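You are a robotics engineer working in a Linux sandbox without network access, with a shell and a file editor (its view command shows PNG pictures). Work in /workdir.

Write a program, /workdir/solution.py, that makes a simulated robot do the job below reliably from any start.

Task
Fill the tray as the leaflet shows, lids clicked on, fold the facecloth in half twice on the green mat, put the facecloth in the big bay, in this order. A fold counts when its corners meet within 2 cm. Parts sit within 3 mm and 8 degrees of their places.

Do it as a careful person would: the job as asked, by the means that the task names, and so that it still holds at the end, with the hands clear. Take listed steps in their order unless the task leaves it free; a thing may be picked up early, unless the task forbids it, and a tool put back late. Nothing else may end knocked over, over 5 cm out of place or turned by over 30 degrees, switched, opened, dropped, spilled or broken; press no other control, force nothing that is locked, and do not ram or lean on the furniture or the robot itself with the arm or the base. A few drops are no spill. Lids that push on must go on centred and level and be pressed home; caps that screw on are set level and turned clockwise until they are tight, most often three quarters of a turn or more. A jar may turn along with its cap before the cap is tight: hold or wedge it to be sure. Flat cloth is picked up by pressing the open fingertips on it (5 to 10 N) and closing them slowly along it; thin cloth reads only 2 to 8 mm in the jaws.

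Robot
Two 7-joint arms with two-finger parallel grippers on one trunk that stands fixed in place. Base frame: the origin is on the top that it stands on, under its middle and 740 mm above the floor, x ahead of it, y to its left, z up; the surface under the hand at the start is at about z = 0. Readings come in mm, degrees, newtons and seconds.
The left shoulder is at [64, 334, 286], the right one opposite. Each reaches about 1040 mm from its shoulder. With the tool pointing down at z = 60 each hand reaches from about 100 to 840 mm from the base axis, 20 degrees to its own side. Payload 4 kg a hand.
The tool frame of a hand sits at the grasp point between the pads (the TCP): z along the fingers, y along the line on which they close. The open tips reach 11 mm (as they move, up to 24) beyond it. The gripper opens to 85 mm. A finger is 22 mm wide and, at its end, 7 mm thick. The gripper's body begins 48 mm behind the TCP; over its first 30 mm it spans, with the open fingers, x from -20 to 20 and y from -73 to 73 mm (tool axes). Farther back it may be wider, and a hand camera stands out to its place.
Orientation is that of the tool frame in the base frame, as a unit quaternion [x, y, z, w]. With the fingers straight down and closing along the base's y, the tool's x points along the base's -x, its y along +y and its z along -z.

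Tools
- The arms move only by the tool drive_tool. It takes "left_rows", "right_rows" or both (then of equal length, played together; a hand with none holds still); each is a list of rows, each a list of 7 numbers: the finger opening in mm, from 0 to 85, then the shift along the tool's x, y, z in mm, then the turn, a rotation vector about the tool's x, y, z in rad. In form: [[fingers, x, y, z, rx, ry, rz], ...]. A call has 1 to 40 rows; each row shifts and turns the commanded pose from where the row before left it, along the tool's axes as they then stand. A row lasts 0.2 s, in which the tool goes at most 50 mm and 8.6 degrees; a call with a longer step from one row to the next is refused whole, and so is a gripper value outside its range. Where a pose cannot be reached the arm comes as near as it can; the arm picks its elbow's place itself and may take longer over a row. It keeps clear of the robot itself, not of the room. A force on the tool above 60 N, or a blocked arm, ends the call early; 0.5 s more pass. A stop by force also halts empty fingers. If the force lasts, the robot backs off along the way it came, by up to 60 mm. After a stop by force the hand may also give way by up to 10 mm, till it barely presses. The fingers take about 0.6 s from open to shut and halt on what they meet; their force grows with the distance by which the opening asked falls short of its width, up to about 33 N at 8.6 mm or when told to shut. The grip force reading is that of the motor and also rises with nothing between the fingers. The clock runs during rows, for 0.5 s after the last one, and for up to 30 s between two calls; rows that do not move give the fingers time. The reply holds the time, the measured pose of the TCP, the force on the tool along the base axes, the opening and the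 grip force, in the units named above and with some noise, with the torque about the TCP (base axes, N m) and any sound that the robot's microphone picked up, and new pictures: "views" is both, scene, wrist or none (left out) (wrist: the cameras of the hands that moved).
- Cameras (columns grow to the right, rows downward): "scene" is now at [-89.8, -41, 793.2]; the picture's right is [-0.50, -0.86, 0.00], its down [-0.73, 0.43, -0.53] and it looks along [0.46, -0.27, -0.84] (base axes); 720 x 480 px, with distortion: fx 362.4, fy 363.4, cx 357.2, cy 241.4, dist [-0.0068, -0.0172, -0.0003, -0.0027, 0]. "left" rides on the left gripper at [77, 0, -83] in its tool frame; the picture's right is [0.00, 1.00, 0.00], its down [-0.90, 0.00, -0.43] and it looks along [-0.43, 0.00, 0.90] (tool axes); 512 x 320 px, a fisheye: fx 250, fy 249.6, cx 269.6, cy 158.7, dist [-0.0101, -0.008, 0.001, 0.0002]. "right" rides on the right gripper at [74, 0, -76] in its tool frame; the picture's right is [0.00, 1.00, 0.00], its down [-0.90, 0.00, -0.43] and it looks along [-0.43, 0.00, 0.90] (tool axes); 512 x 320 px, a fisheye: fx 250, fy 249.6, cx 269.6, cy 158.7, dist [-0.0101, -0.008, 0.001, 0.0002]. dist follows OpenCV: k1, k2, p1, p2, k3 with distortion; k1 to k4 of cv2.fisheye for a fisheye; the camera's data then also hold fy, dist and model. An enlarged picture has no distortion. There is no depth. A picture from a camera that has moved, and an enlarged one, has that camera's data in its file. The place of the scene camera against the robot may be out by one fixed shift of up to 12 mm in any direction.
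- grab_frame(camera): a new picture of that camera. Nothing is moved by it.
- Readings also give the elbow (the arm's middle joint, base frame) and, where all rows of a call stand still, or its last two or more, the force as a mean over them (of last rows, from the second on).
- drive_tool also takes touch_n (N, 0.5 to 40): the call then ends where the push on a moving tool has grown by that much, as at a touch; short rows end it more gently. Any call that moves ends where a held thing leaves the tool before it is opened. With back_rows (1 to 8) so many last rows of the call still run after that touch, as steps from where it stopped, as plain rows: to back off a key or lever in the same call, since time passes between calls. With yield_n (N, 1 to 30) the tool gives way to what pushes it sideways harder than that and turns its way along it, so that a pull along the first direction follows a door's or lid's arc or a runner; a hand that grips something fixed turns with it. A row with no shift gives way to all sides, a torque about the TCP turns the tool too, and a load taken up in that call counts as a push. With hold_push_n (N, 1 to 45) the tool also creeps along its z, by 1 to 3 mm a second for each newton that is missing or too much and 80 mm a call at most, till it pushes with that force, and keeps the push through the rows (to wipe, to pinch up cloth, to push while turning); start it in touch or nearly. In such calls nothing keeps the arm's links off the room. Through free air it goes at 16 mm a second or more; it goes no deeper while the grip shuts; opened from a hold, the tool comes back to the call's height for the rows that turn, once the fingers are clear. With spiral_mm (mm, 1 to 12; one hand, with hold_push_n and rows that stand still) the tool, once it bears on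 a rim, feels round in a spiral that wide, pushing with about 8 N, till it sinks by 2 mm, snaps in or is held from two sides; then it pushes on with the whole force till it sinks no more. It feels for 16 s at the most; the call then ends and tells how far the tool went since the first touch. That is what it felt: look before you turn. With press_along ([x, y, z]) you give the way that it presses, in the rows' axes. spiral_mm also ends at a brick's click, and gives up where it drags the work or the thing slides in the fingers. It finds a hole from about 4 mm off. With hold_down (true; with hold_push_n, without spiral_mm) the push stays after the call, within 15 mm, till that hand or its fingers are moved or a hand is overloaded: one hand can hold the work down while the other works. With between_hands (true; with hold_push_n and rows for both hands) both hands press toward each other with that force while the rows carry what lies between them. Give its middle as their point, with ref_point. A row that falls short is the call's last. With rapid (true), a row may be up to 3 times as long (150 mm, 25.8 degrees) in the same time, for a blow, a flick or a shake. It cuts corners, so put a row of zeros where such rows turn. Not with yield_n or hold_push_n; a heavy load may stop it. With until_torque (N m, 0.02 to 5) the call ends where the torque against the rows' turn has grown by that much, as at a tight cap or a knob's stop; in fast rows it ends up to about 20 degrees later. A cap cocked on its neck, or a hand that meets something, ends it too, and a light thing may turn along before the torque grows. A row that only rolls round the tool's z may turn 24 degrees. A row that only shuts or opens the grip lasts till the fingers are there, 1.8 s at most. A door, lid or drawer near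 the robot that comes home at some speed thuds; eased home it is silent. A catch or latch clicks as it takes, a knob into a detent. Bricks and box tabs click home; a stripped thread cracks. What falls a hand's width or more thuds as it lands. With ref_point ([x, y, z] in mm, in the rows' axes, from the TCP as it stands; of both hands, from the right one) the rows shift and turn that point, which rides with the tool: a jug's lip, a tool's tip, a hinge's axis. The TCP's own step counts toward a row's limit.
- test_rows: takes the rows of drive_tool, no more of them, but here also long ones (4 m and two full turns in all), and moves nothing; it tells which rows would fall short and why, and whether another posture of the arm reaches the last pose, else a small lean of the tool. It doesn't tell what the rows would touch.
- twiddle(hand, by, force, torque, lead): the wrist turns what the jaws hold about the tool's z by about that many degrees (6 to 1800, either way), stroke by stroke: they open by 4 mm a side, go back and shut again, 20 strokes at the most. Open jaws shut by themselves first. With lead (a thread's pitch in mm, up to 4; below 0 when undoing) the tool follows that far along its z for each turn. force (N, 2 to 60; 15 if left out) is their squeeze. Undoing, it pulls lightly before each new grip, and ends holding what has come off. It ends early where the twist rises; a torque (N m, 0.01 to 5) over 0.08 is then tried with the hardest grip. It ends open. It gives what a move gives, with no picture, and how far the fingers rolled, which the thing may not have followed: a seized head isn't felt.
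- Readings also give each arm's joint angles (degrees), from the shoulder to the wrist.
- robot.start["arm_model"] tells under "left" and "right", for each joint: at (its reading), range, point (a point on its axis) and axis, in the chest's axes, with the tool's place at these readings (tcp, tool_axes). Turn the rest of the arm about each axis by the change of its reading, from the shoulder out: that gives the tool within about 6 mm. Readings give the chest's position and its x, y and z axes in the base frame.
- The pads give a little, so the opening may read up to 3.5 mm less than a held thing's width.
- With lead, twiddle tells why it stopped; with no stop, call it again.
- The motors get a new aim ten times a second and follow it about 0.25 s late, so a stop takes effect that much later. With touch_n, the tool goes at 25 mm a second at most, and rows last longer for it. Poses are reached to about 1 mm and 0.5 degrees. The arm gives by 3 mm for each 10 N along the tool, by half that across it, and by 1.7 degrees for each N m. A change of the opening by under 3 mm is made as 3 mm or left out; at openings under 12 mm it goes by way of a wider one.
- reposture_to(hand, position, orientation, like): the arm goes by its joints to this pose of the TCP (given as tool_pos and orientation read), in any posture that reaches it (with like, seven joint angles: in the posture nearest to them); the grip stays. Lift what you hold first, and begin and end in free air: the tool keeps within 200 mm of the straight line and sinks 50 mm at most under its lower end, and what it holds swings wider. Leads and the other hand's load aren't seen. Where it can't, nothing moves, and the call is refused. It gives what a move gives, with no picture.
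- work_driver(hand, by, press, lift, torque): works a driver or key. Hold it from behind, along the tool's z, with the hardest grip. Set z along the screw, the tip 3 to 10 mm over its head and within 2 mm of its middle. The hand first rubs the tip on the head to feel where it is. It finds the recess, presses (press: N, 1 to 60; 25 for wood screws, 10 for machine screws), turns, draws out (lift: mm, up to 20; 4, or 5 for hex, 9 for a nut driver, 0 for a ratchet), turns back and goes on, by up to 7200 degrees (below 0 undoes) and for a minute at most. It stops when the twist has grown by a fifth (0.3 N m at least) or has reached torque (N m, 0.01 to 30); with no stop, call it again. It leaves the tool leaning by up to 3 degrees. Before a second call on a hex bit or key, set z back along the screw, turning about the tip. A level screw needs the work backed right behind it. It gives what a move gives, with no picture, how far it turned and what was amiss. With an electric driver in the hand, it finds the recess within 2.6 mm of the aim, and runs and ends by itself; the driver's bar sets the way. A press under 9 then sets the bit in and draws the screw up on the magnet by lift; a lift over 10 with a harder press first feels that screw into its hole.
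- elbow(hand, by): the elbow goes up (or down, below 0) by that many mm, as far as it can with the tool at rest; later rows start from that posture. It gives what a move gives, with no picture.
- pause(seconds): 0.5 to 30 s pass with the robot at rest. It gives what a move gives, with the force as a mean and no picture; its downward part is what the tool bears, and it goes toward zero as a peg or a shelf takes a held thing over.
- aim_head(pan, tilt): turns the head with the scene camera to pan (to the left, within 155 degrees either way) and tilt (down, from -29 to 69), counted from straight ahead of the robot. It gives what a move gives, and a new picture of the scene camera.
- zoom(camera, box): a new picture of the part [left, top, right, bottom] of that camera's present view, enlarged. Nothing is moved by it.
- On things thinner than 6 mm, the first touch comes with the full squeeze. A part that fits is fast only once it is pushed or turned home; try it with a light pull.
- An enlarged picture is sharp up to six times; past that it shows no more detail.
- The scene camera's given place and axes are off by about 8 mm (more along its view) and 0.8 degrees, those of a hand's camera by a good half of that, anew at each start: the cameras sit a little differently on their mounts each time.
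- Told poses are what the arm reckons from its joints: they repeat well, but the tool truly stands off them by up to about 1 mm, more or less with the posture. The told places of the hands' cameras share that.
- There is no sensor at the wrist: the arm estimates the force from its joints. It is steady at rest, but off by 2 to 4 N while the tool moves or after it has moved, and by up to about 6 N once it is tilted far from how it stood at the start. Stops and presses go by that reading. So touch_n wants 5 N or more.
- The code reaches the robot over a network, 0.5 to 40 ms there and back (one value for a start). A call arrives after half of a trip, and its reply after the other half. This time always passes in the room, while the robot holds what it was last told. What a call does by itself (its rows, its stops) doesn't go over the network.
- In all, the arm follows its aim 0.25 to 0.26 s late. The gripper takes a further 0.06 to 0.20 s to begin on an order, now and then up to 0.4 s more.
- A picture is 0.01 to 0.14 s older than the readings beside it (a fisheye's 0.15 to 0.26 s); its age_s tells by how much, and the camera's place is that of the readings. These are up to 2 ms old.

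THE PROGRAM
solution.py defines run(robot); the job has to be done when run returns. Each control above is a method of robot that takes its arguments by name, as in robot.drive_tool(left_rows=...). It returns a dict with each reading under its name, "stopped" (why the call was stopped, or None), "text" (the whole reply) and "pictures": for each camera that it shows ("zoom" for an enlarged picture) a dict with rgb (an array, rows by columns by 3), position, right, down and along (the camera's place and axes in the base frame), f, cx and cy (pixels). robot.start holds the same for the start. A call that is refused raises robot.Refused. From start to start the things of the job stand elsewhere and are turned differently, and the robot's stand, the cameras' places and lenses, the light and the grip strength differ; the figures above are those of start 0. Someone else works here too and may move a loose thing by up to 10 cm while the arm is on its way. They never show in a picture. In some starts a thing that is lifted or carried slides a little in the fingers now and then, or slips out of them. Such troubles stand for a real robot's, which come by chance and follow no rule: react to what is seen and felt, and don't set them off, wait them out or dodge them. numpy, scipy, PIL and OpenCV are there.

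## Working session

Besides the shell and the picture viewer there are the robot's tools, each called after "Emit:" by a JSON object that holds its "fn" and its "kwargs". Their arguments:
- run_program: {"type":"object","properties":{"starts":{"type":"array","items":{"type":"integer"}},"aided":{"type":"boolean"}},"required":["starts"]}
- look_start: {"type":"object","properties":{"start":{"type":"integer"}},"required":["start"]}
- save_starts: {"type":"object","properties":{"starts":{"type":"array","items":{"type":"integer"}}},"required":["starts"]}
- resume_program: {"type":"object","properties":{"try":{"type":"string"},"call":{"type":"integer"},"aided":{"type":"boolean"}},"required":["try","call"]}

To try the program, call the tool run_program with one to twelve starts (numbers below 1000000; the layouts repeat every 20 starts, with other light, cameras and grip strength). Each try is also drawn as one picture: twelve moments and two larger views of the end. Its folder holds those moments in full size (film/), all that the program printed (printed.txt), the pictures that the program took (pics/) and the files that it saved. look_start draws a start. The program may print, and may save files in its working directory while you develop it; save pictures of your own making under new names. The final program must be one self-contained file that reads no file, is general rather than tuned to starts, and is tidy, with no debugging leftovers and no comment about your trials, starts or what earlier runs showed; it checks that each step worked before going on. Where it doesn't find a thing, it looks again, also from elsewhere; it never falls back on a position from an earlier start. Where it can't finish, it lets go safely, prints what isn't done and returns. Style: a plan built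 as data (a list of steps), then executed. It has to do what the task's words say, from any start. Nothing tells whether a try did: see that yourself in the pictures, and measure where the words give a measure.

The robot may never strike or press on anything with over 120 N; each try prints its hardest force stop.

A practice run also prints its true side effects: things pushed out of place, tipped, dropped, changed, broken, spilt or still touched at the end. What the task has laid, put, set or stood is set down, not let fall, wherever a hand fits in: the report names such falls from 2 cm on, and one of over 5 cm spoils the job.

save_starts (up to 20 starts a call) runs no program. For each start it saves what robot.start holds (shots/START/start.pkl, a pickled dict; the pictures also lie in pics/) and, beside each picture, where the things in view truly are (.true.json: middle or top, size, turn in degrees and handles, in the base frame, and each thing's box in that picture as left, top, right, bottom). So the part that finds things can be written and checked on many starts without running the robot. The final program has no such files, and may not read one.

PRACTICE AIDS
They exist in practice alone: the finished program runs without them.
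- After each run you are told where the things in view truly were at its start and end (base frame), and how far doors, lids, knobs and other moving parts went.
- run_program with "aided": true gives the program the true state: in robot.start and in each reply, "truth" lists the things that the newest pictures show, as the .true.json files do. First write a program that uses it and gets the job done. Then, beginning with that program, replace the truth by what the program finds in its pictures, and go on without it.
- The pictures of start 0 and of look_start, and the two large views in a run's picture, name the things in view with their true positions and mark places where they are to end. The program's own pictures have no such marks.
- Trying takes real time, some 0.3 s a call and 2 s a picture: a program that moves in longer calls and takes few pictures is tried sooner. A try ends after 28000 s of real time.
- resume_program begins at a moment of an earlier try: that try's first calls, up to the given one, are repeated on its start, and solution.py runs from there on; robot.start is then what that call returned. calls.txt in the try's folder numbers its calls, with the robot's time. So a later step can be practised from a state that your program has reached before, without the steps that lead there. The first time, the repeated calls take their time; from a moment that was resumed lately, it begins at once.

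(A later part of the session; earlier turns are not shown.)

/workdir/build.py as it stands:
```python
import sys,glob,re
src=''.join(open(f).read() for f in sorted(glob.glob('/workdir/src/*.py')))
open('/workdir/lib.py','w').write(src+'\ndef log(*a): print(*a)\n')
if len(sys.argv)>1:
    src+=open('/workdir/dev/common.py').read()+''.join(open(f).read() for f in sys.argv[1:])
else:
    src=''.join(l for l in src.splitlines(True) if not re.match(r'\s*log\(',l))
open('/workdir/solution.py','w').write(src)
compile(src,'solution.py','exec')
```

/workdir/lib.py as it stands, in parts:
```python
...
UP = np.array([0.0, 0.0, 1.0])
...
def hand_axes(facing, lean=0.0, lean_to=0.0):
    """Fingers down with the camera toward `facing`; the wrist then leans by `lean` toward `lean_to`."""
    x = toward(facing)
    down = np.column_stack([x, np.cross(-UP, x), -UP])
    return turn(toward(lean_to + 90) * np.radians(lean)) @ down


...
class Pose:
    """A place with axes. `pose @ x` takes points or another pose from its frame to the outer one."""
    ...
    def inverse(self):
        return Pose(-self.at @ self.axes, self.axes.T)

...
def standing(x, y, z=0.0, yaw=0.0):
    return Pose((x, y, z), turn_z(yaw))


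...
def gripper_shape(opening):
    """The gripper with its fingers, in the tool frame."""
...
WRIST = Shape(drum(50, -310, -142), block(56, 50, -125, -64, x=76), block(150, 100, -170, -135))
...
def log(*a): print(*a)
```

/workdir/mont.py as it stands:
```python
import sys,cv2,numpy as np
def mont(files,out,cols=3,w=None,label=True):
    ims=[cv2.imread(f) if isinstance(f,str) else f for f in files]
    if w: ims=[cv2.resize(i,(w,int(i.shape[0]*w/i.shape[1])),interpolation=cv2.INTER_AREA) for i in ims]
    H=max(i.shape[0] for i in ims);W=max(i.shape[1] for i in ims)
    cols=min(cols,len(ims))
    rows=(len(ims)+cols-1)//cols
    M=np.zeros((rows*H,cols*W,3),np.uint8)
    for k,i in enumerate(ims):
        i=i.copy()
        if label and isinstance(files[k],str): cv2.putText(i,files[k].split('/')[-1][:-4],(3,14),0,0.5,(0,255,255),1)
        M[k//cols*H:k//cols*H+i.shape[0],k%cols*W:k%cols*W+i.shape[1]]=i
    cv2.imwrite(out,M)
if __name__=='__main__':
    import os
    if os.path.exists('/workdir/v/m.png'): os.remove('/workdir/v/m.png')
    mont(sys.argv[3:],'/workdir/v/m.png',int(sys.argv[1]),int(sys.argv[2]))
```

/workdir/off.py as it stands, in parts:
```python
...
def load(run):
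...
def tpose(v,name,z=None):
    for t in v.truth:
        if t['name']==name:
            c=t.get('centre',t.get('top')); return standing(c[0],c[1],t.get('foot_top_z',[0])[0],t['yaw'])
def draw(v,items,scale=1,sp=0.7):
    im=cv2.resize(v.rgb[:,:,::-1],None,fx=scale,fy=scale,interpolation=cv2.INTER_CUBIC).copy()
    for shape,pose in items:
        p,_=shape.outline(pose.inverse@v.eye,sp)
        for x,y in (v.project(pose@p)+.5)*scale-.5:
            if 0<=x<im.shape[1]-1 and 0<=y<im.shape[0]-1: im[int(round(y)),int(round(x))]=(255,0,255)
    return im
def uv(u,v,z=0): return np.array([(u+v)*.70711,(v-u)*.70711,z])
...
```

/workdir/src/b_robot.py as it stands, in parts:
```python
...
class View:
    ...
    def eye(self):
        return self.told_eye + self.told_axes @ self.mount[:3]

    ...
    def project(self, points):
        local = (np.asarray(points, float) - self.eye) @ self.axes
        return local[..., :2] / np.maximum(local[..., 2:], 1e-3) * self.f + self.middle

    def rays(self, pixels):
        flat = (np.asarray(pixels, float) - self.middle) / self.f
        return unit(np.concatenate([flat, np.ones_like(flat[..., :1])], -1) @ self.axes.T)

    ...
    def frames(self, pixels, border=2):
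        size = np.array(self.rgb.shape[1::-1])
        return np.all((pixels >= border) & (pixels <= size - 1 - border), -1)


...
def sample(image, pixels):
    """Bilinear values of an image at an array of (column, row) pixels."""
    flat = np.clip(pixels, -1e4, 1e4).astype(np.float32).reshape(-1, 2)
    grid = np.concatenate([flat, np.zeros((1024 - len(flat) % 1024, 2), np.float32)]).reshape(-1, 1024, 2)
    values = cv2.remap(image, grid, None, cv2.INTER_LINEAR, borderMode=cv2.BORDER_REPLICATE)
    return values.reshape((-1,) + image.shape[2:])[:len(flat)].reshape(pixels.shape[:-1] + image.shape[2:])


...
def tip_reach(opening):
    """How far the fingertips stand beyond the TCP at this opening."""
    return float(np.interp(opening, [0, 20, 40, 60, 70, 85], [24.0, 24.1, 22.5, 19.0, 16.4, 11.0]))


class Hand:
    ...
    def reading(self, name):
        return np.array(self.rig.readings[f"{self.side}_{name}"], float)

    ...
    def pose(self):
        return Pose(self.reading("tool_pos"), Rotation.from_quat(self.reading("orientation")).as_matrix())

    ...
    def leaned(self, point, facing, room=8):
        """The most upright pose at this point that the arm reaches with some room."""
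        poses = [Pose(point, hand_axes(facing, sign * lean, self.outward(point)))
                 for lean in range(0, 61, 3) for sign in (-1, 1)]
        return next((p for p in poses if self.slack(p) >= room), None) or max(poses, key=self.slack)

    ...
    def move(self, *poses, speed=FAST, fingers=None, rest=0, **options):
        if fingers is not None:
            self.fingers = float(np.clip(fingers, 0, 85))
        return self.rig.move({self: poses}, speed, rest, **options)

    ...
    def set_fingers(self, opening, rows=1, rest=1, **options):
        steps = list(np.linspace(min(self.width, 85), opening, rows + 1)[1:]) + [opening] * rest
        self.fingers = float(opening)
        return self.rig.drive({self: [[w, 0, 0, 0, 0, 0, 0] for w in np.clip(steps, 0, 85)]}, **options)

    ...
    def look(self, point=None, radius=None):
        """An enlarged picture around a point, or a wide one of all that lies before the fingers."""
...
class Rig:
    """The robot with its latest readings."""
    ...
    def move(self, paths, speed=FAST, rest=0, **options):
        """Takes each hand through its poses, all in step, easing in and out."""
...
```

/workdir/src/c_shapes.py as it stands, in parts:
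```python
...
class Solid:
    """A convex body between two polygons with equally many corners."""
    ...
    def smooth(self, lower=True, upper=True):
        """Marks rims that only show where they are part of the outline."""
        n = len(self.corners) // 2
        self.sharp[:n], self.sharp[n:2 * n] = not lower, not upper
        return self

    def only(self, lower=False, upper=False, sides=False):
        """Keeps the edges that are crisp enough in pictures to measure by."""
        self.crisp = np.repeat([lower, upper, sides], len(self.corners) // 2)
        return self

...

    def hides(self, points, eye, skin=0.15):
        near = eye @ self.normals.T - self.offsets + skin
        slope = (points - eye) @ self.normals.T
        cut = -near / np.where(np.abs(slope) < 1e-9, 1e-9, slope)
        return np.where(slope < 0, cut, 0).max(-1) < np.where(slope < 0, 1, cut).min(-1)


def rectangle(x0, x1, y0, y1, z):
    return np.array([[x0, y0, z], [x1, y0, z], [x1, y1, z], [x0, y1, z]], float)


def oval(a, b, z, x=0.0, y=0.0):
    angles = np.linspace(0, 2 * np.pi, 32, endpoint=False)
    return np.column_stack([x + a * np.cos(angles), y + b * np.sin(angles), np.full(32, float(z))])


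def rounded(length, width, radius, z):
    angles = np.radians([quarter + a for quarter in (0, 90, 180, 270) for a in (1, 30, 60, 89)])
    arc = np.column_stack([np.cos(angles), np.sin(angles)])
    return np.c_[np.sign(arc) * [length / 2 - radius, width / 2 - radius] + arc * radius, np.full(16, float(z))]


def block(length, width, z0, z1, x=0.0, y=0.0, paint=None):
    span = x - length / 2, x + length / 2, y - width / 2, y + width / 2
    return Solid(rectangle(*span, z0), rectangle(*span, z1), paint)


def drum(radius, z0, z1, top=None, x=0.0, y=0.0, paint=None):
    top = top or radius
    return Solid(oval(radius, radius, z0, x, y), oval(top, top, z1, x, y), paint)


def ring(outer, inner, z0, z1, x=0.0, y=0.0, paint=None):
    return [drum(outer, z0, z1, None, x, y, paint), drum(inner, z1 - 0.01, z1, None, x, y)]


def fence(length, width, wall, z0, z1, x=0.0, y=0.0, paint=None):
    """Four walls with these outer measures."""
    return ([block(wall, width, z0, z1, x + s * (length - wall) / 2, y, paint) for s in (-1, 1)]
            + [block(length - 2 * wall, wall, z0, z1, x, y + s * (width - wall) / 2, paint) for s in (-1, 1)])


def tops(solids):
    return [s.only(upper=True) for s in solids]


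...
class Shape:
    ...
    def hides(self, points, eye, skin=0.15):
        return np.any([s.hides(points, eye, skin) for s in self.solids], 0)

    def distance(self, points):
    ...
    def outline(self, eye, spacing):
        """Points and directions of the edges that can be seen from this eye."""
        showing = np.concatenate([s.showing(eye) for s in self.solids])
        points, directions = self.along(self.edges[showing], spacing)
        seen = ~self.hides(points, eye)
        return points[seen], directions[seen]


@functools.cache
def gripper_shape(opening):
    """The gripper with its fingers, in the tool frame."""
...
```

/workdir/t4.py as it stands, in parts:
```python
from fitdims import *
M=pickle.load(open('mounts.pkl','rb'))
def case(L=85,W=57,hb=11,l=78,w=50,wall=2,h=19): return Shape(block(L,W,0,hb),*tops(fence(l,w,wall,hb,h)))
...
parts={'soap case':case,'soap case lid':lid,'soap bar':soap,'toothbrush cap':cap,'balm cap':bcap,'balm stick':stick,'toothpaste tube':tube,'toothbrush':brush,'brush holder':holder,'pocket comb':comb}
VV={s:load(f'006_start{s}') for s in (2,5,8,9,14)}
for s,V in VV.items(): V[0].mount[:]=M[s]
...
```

View /workdir/v/m2.png

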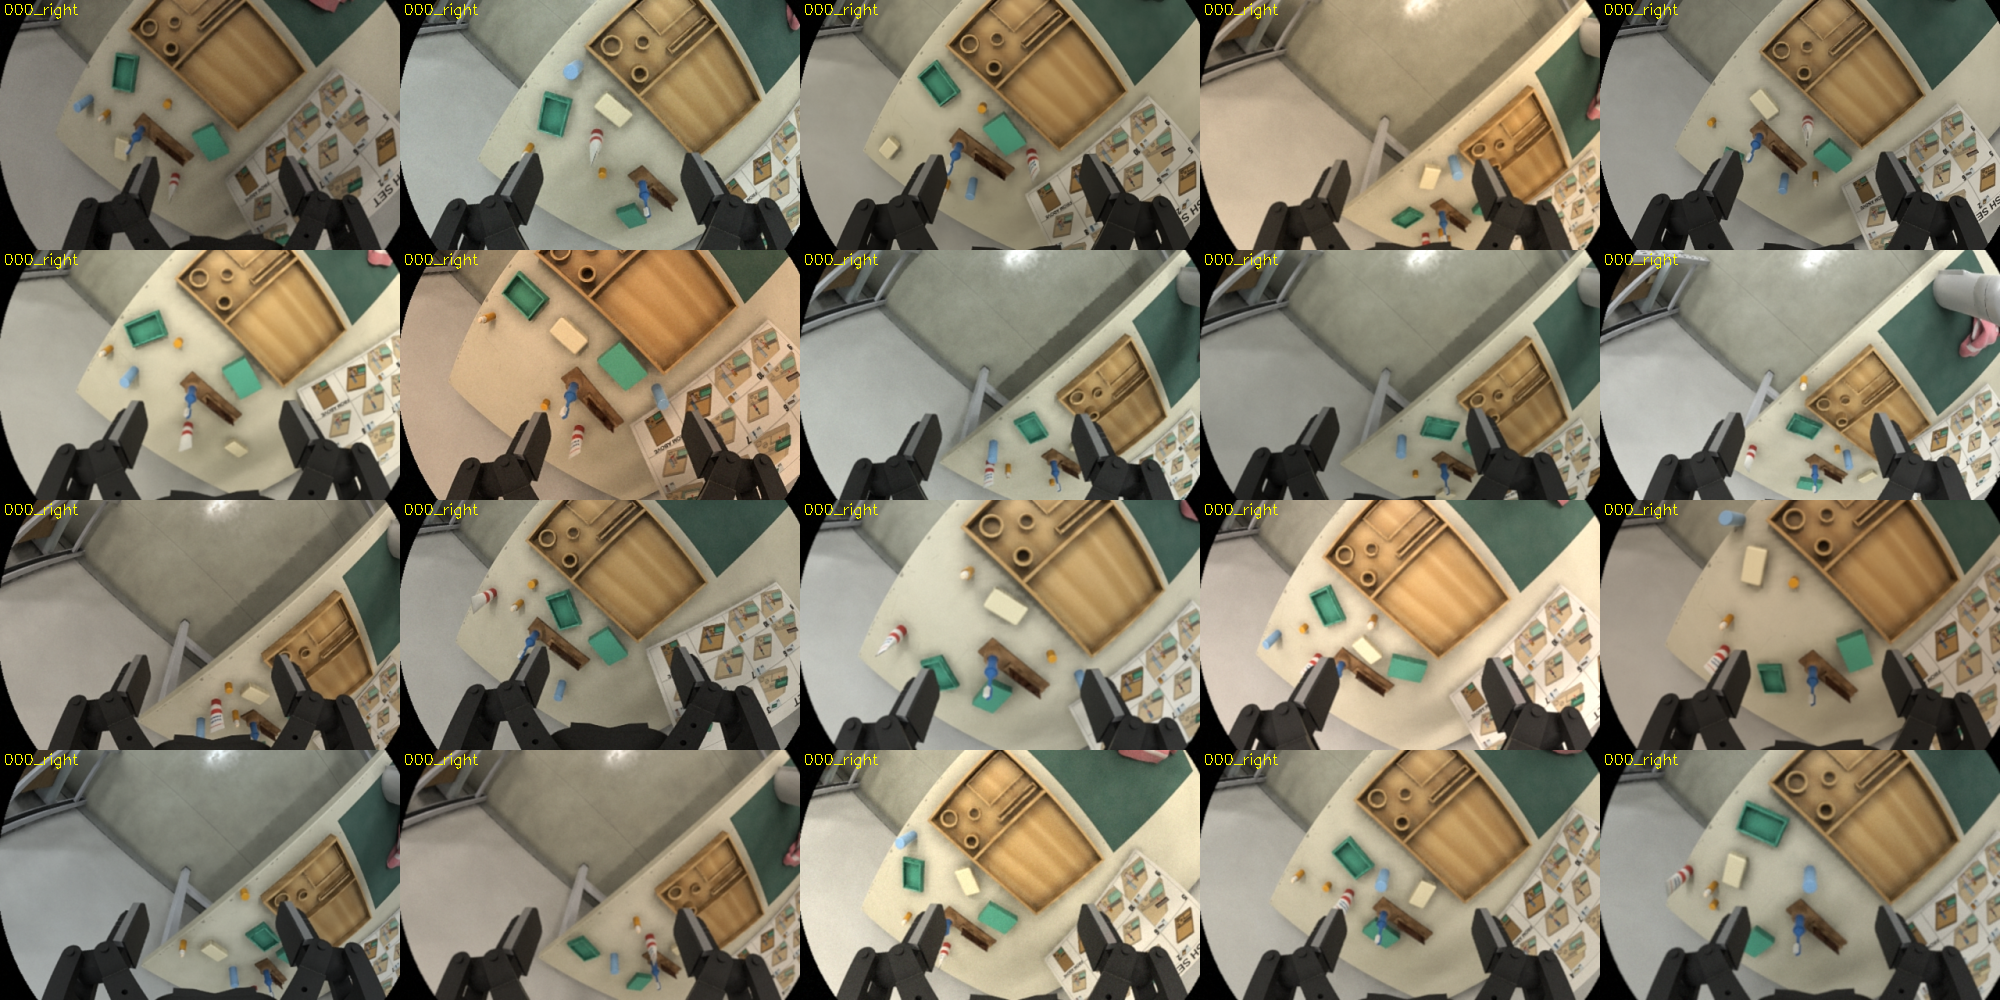

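```bash
cd /workdir && cat > dev/e5.py <<'E'
def run(robot):
    rig=Rig(robot); h=rig.right; l=rig.left
    p=np.array([330,-560,170.])
    h.move(h.leaned(p+UP*100,-90),h.leaned(p,-90),rest=1)
    l.move(Pose((330,-60,300),hand_axes(-90,40,90)),Pose((330,-130,290),hand_axes(-90,100,90)),rest=2)
    for w in (85,50,20,0):
        h.set_fingers(w,rest=3); v=l.look(p+UP*70,125); log(w,h.pose.at,h.reading('orientation').tolist())
    for f in (0,):
        h.move(h.leaned(p,f),rest=2); l.look(p+UP*70,125); log(0,h.pose.at,h.reading('orientation').tolist()); l.look(p+UP*150,230); log(0,h.pose.at,h.reading('orientation').tolist())
E
python3 build.py dev/e5.py
```

```text
(no output)
```

Emit:
{"fn": "run_program", "kwargs": {"starts": [5], "aided": true}}

```text
start 5: the program ran to its end; ended at 21 s after 13 calls; force stops 0; side effects: none; picture: runs/009_start5/film.png
truly, at the start (base frame, mm): soap case middle [457.0, -745.0, 10.0], turned 107.0 degrees; soap bar middle [794.0, -536.0, 12.0], turned 44.0 degrees; pocket comb middle [652.0, -585.0, 25.0], turned 45.0 degrees; toothbrush middle [589.0, -648.0, 68.0], turned -45.0 degrees; toothpaste tube middle [717.0, -668.0, 45.0], turned 119.0 degrees; balm stick middle [497.0, -842.0, 26.0], turned -81.0 degrees; soap case lid middle [571.0, -538.0, 11.0], turned 32.0 degrees; toothbrush cap middle [556.0, -789.0, 32.0], turned -141.0 degrees; balm cap middle [488.0, -675.0, 11.0], turned -118.0 degrees; facecloth middle [156.0, -165.0, 21.0], its own corners [[152.0, -96.0, 18.0], [195.0, -163.0, 2.0], [220.0, -100.0, 3.0], [25.0, -233.0, 4.0]], 24% lying open; green mat top [173.0, -251.0, 0.0], turned -45.0 degrees; big bay top [444.0, -440.0, 8.0], turned -45.0 degrees; wash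 set leaflet middle [592.0, -166.0, 133.0], turned -61.0 degrees; tray middle [400.0, -484.0, 17.0], turned -45.0 degrees; brush holder middle [633.0, -605.0, 15.0], turned -45.0 degrees
truly, at the end (base frame, mm): soap case middle [457.0, -745.0, 10.0], turned 107.0 degrees; soap bar middle [794.0, -536.0, 12.0], turned 44.0 degrees; pocket comb middle [652.0, -585.0, 25.0], turned 45.0 degrees; toothbrush middle [589.0, -648.0, 68.0], turned -45.0 degrees; toothpaste tube middle [717.0, -668.0, 45.0], turned 119.0 degrees; balm stick middle [497.0, -842.0, 26.0], turned -81.0 degrees; soap case lid middle [571.0, -538.0, 11.0], turned 32.0 degrees; toothbrush cap middle [556.0, -789.0, 32.0], turned -141.0 degrees; balm cap middle [488.0, -675.0, 11.0], turned -118.0 degrees; facecloth middle [156.0, -165.0, 21.0], its own corners [[152.0, -96.0, 18.0], [195.0, -163.0, 2.0], [220.0, -100.0, 3.0], [25.0, -233.0, 4.0]], 24% lying open; green mat top [173.0, -251.0, 0.0], turned -45.0 degrees; big bay top [444.0, -440.0, 8.0], turned -45.0 degrees; tray middle [400.0, -484.0, 17.0], turned -45.0 degrees; wash set leaflet middle [592.0, -166.0, 133.0], turned -61.0 degrees; brush holder middle [633.0, -605.0, 15.0], turned -45.0 degrees
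```

```bash
cd /workdir && cat runs/009_start5/log.txt; cat > t3.py <<'E'
from off import *
V=load('009_start5'); ims=[]
for v,(w,f) in zip(V,((85,-90),(50,-90),(20,-90),(0,-90),(0,0),(0,0))):
    v.rgb=(255*(v.rgb/255.)**.6).astype(np.uint8)
    T=Pose((330,-560,170),hand_axes(f)); ims.append(draw(v,[(gripper_shape(w),T),(WRIST,T)],1.3))
mont(ims,'v/m.png',3)
E
python3 t3.py
```

```text
85 [ 329.8 -560.5  170.5] [0.708, -0.707, 0.0, 0.0]
50 [ 329.8 -560.5  170.5] [0.708, -0.707, 0.0, 0.0]
20 [ 329.8 -560.5  170.4] [0.708, -0.707, 0.0, 0.0]
0 [ 329.9 -560.5  170.4] [0.708, -0.707, 0.0, 0.0]
0 [ 330.2 -560.   170.1] [1.0, 0.0, 0.001, 0.0]
0 [ 330.2 -560.   170.1] [1.0, 0.0, 0.001, 0.0]
```

View /workdir/v/m.png

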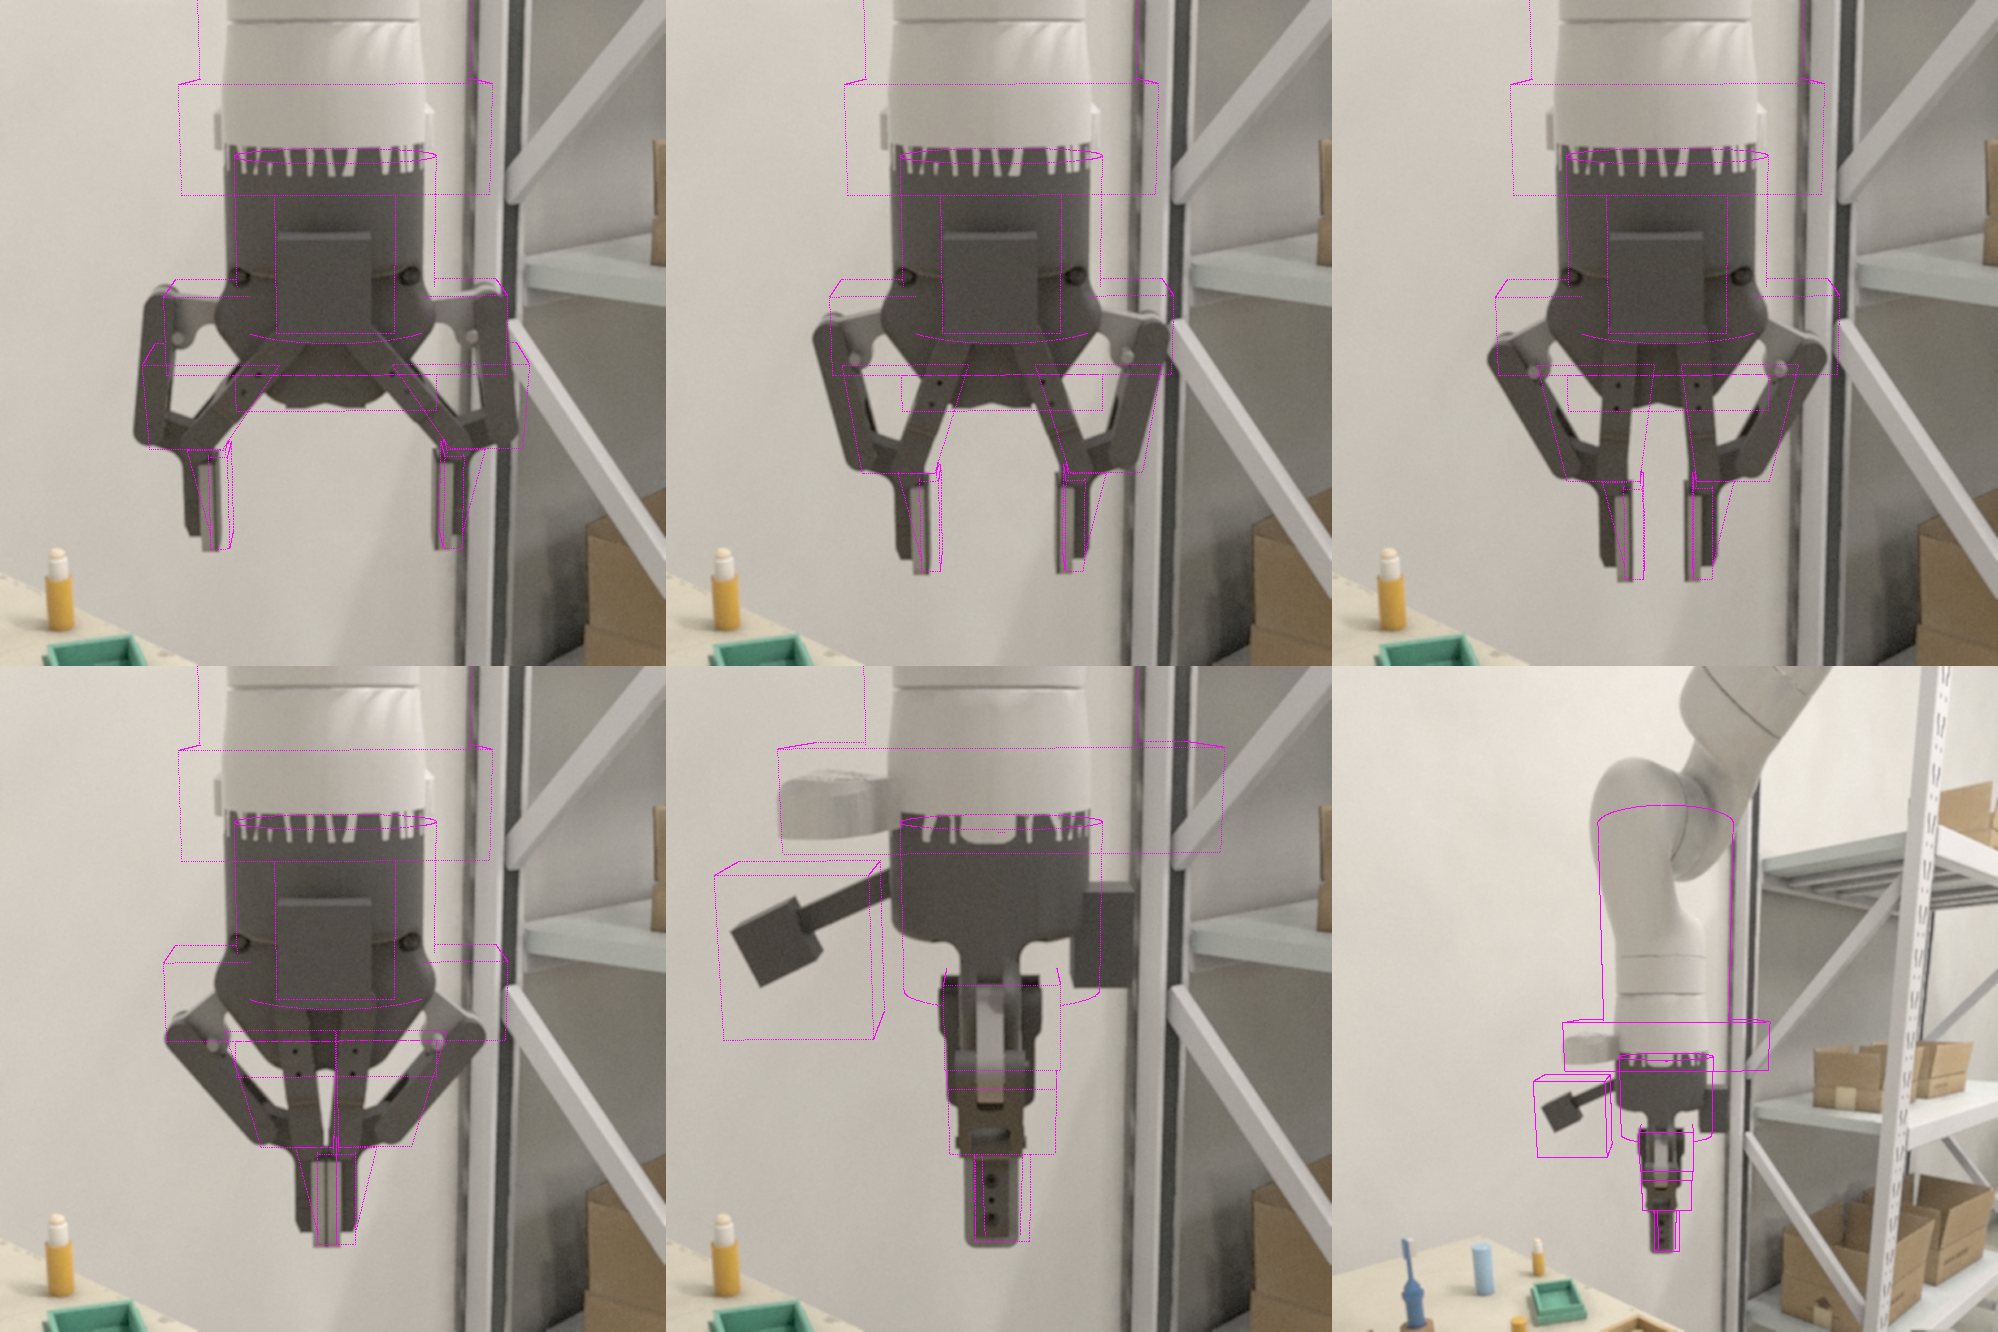

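```bash
cd /workdir && python3 - <<'E'
s=open('src/c_shapes.py').read()
a=s.index("    def hides(self, points, eye, skin=0.15):\n        near")
b=s.index("def rectangle")
s=s[:a]+'''    def entry(self, points, eye, skin=0.0):
        """At which share of the way from the eye to each point the line enters the body, if it does."""
        near = eye @ self.normals.T - self.offsets + skin
        slope = (points - eye) @ self.normals.T
        cut = -near / np.where(np.abs(slope) < 1e-9, 1e-9, slope)
        enters = np.where(slope <= -1e-9, cut, 0).max(-1)
        return np.where(enters < np.where(slope <= -1e-9, 9, cut).min(-1), enters, np.inf)


'''+s[b:]
s=s.replace('''        return np.any([s.hides(points, eye, skin) for s in self.solids], 0)
''','''        return np.min([s.entry(points, eye, skin) for s in self.solids], 0) < 1
''')
a=s.index("@functools.cache\ndef gripper_shape")
s=s[:a].rstrip()+'''

    def patches(self, eye, count=22):
        """Points that this eye sees with their paints, and points just beside the outline."""
        first, second = np.linalg.svd((self.middle - eye)[None])[2][1:]
        steps = np.linspace(-1.15, 1.15, count) * self.radius
        grid = (self.middle + steps[:, None, None] * first + steps[:, None] * second).reshape(-1, 3)
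        entries = np.array([s.entry(grid, eye) for s in self.solids])
        hit = np.isfinite(entries.min(0))
        beside = ndimage.binary_dilation(hit.reshape(count, count), np.ones((3, 3))).ravel() & ~hit
        paints = np.array([s.paint or "" for s in self.solids])[entries.argmin(0)]
        return eye + (grid - eye)[hit] * entries.min(0)[hit, None], paints[hit], grid[beside]


@functools.cache
def gripper_shape(opening):
    """The gripper with its fingers, in the tool frame."""
    tip, side = tip_reach(opening), opening / 2
    solids = [block(40, 120 + opening * 0.2, -94, -64), block(40, 60, -64, -48)]
    for s in (-1, 1):
        def span(half, near, far, z):
            return rectangle(-half, half, *sorted((s * near, s * far)), z)
        solids += [block(22, 7, tip - 38, tip, y=s * (side + 3.5)),
                   block(16, 6, tip - 38, tip - 5, y=s * (side + 10)),
                   Solid(span(22, 2 + side * 0.5, 58 + side * 0.38, -66), span(15, side, side + 29, tip - 37))]
    return Shape(*solids)


def wrist_shape(lens):
    """All of the hand behind the gripper's linkage, with its camera at `lens`."""
    return Shape(drum(38, -145, -94), drum(46, -310, -145), block(24, 34, -118, -77, x=-43),
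                 block(44, 92, -160, -133, x=57), block(36, 28, lens[2] - 30, lens[2] + 7, x=lens[0] + 4),
                 block(40, 12, -122, lens[2] - 14, x=55))


def soap_shape():
    levels = [rounded(67 - 2 * inset, 39 - 2 * inset, 4.6 - inset, z)
              for inset, z in ((3.2, 0), (1.1, 1.5), (0, 4), (0, 19.3), (1.1, 21.8), (3.2, 23.3))]
    return Shape(*(Solid(lower, upper, "cream").smooth() for lower, upper in zip(levels, levels[1:])))


def leaflet_shape():
    """A board that leans back, with the frames of its panels."""
    def on_board(x0, x1, low, high):
        (y0, z0), (y1, z1) = (np.array([-97.0, 2.0]) + np.array([0.583, 0.812]) * share for share in (low, high))
        return Solid(rectangle(x0, x1, y0, y0 + 0.1, z0), rectangle(x0, x1, y1, y1 + 0.1, z1), "paper")
    panels = [on_board(x - 50.5, x + 50.5, low, low + 92) for x in (-153, -51, 51, 153) for low in (6, 99, 192)]
    stand = Solid(rectangle(-209, 209, -95, 96, 0), rectangle(-209, 209, 94, 96, 264)).only()
    return Shape(on_board(-210, 210, 0, 323), *panels, stand)


TRAY_FLOOR = 8.0
TRAY_RINGS = tops([*ring(14.5, 11.5, 8, 34, 72, -66, "wood"), *ring(13, 11, 8, 20, 30, -100, "wood"),
                   *ring(18, 15.6, 8, 22, 72, -132, "wood")])
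TRAY = Shape(*TRAY_RINGS, block(210, 330, 0, 8, paint="wood").only(), *tops([
    *fence(210, 330, 6, 8, 28, paint="wood"), block(198, 6, 8, 28, y=-36, paint="wood"),
    block(94, 66, 8, 15, -48, -120, "wood"), block(100, 14, 8, 20, -44, -57, "wood")]))
HOLDER = Shape(block(43.6, 169.4, 0, 8, paint="brown"), block(18, 101, 8, 19, y=29, paint="brown").only(upper=True),
               drum(17, 8, 30, y=-62, paint="brown").only(upper=True, sides=True))
LEAFLET = leaflet_shape()
CASE = Shape(block(84.7, 56.7, 0, 11, paint="teal"), *tops(fence(78.3, 50.3, 2, 11, 19, paint="teal")))
SOAP = soap_shape()
LID = Shape(block(84.6, 56.6, 0, 21.8, paint="teal"))
COMB = Shape(block(89.5, 3.6, 0, 34, paint="horn"))
BRUSH = Shape(drum(9, 0, 57, paint="blue").smooth(False), drum(11.4, 57, 60, paint="blue"),
              drum(10.3, 60, 64, paint="blue").smooth(), drum(10.3, 64, 77, 2.7, paint="blue").smooth(),
              drum(2.7, 77, 97, paint="blue").smooth(), block(9, 3.8, 97, 119, y=1.4, paint="blue"),
              block(8.3, 6, 99.6, 117, y=-3.5, paint="white"))
BRUSH_CAP = Shape(drum(11.95, 0, 63.7, paint="sky"))
TUBE = Shape(drum(12.7, 0, 20, paint="red"), *(
    Solid(*(oval(13 + (z - 20) * 0.092, 13 - (z - 20) * 0.176, z) for z in span), paint).smooth(True, span[1] < 90)
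    for span, paint in (((20, 34), "white"), ((34, 47), "red"), ((47, 90), "white"))))
BALM = Shape(drum(8.45, 0, 33.3, paint="orange"), drum(6.4, 33.3, 46, paint="white"), drum(5.2, 46, 49.3),
             drum(5.2, 49.3, 52, 3))
BALM_CAP = Shape(drum(8.9, 0, 21.4, paint="orange"))
'''
open('src/c_shapes.py','w').write(s)
E
python3 build.py; cat > t5.py <<'E'
from off import *
import collections
M=pickle.load(open('mounts.pkl','rb'))
SH={'soap case':CASE,'soap case lid':LID,'soap bar':SOAP,'toothbrush cap':BRUSH_CAP,'balm cap':BALM_CAP,'balm stick':BALM,'toothpaste tube':TUBE,'toothbrush':BRUSH,'brush holder':HOLDER,'pocket comb':COMB,'tray':TRAY,'wash set leaflet':LEAFLET}
def feat(rgb):
    l=np.log(rgb.astype(np.float32)+6); return np.stack([l[...,0]-l[...,1],l[...,1]-l[...,2],l.max(-1)],-1)
R=collections.defaultdict(list)
for s in (1,2,5,8,9,14):
    V=load(f'006_start{s}'); V[0].mount[:]=M[s]*(s!=1); D=collections.defaultdict(list); tab=[]
    for v in V:
        if v.side!='right': continue
        F=feat(cv2.GaussianBlur(v.rgb,(0,0),1))
        g=np.array([uv(a,b) for a in range(760,1080,15) for b in range(-220,120,15)]); px=v.project(g); ok=v.frames(px)
        if ok.sum()>20: D['table'].append(sample(F,px[ok])); tab.append(np.median(D['table'][-1][:,2]))
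        g=np.array([uv(a,b) for a in range(430,480,10) for b in range(-220,110,15)]); px=v.project(g); ok=v.frames(px)&(px[:,1]<350)
        if ok.sum()>5: D['mat'].append(sample(F,px[ok]))
        for n,sh in SH.items():
            P=tpose(v,n)
            if P is None or v.tag not in (n,'survey'): continue
            pts,pa,_=sh.patches(P.inverse@v.eye); px=v.project(P@pts); ok=v.frames(px)&(px[:,1]<350)
            for p in set(pa[ok]): D[p+':'+n].append(sample(F,px[ok&(pa==p)]))
    t=np.median(np.vstack(D['table']),0); print(s,t,np.std(tab))
    for k in D: R[k].append(np.vstack(D[k])-t)
for k in sorted(R):
    A=np.vstack(R[k]); print(k.ljust(26),np.median(A,0),(np.percentile(A,84,0)-np.percentile(A,16,0))/2,np.std([np.median(x,0) for x in R[k]],0))
V=load('008_start2')+load('007_start2'); 
for v in V: v.mount[:]=M[2]
mont([draw(v,[(LEAFLET,standing(668,-296,0,-46))],1.5) for v in (V[0],V[10])],'v/m.png',2)
E
python3 t5.py
```

```text
1 [-0.    0.13  5.17] 0.19907618
2 [0.05 0.19 4.9 ] 0.14400542
5 [0.04 0.17 5.21] 0.24428421
8 [0.02 0.16 5.06] 0.21593668
9 [0.02 0.12 5.09] 0.16388701
14 [0.09 0.19 5.13] 0.19672999
:balm stick                [0.07 0.04 0.14] [0.03 0.04 0.15] [0.01 0.01 0.06]
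:wash set leaflet          [-0.   -0.03 -0.47] [0.   0.01 0.11] [0.   0.01 0.05]
blue:toothbrush            [-0.25 -0.37 -0.48] [0.23 0.21 0.27] [0.02 0.01 0.09]
brown:brush holder         [ 0.2   0.16 -0.61] [0.06 0.08 0.38] [0.   0.01 0.04]
cream:soap bar             [0.02 0.05 0.17] [0.01 0.02 0.18] [0.   0.01 0.06]
horn:pocket comb           [ 0.31  0.2  -1.15] [0.08 0.1  0.42] [0.02 0.02 0.09]
mat                        [-0.3  -0.02 -0.66] [0.02 0.01 0.07] [0.   0.01 0.06]
orange:balm cap            [0.27 0.58 0.1 ] [0.06 0.34 0.24] [0.01 0.05 0.05]
orange:balm stick          [ 0.26  0.47 -0.19] [0.09 0.27 0.2 ] [0.04 0.1  0.08]
paper:wash set leaflet     [-0.   -0.06  0.05] [0.05 0.09 0.25] [0.   0.01 0.05]
red:toothpaste tube        [ 0.39  0.01 -0.29] [0.31 0.03 0.25] [0.16 0.01 0.11]
sky:toothbrush cap         [-0.21 -0.23 -0.13] [0.06 0.06 0.29] [0.   0.01 0.06]
table                      [0. 0. 0.] [0.02 0.03 0.25] [0. 0. 0.]
teal:soap case             [-0.59  0.05 -0.33] [0.16 0.04 0.37] [0.02 0.01 0.1 ]
teal:soap case lid         [-0.61  0.05 -0.14] [0.13 0.02 0.16] [0.02 0.01 0.08]
white:balm stick           [ 0.04  0.01 -0.04] [0.06 0.08 0.16] [0.01 0.02 0.06]
white:toothbrush           [-0.02 -0.08  0.08] [0.02 0.03 0.18] [0.   0.01 0.07]
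white:toothpaste tube      [-0.01 -0.05 -0.07] [0.04 0.03 0.16] [0.01 0.01 0.06]
wood:tray                  [ 0.18  0.26 -0.12] [0.04 0.06 0.36] [0.   0.   0.04]
```

View /workdir/v/m.png

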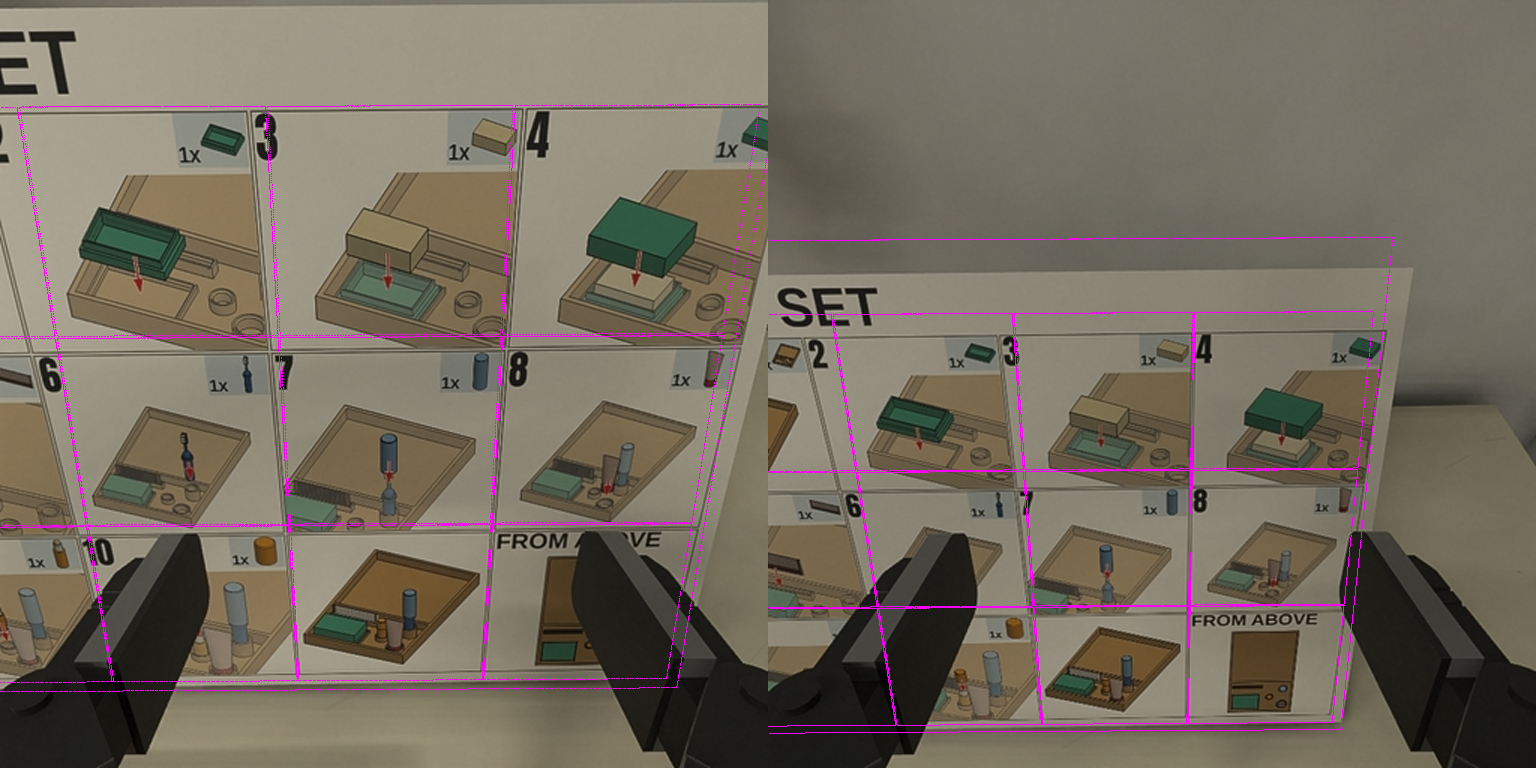

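```bash
cd /workdir && cat > t3.py <<'E'
from off import *
M=pickle.load(open('mounts.pkl','rb'))
V=load('008_start2')+load('007_start2'); 
for v in V: v.mount[:]=M[2]
L=standing(668,-296,0,-46)
def tri(a,b):
    A=np.zeros((3,3));B=np.zeros(3)
    for v,p in ((V[0],a),(V[10],np.array(b)-[768,0])):
        r=v.rays(np.array(p)/1.5); P=np.eye(3)-np.outer(r,r); A+=P;B+=P@v.eye
    return L.inverse@np.linalg.solve(A,B)
for a,b in (((521,108),(1195,333)),((509,349),(1192,488)),((499,529),(1189,614)),((492,671),(1187,719)),((250,111),(1002,336)),((270,352),(1018,490)),((286,533),(1031,616)),((299,675),(1042,722))): print(tri(a,b))
v=V[10]
for p in ((1412,268),(1345,722),(1385,331)):
    r=v.rays((np.array(p)-[768,0])/1.5)@L.axes; e=L.inverse@v.eye; print(e+r*(210-e[0])/r[0])
E
python3 t3.py
```

```text
[ 99.9   41.53 238.97]
[101.07  -4.97 165.13]
[100.79 -52.9   99.39]
[100.06 -99.42  44.17]
[  0.41  38.93 239.28]
[  0.47  -4.58 163.66]
[  1.3  -49.48  90.15]
[  3.81 -96.25  25.75]
[210.    59.52 264.22]
[210.   -95.43  15.23]
[210.    59.36 225.65]
```

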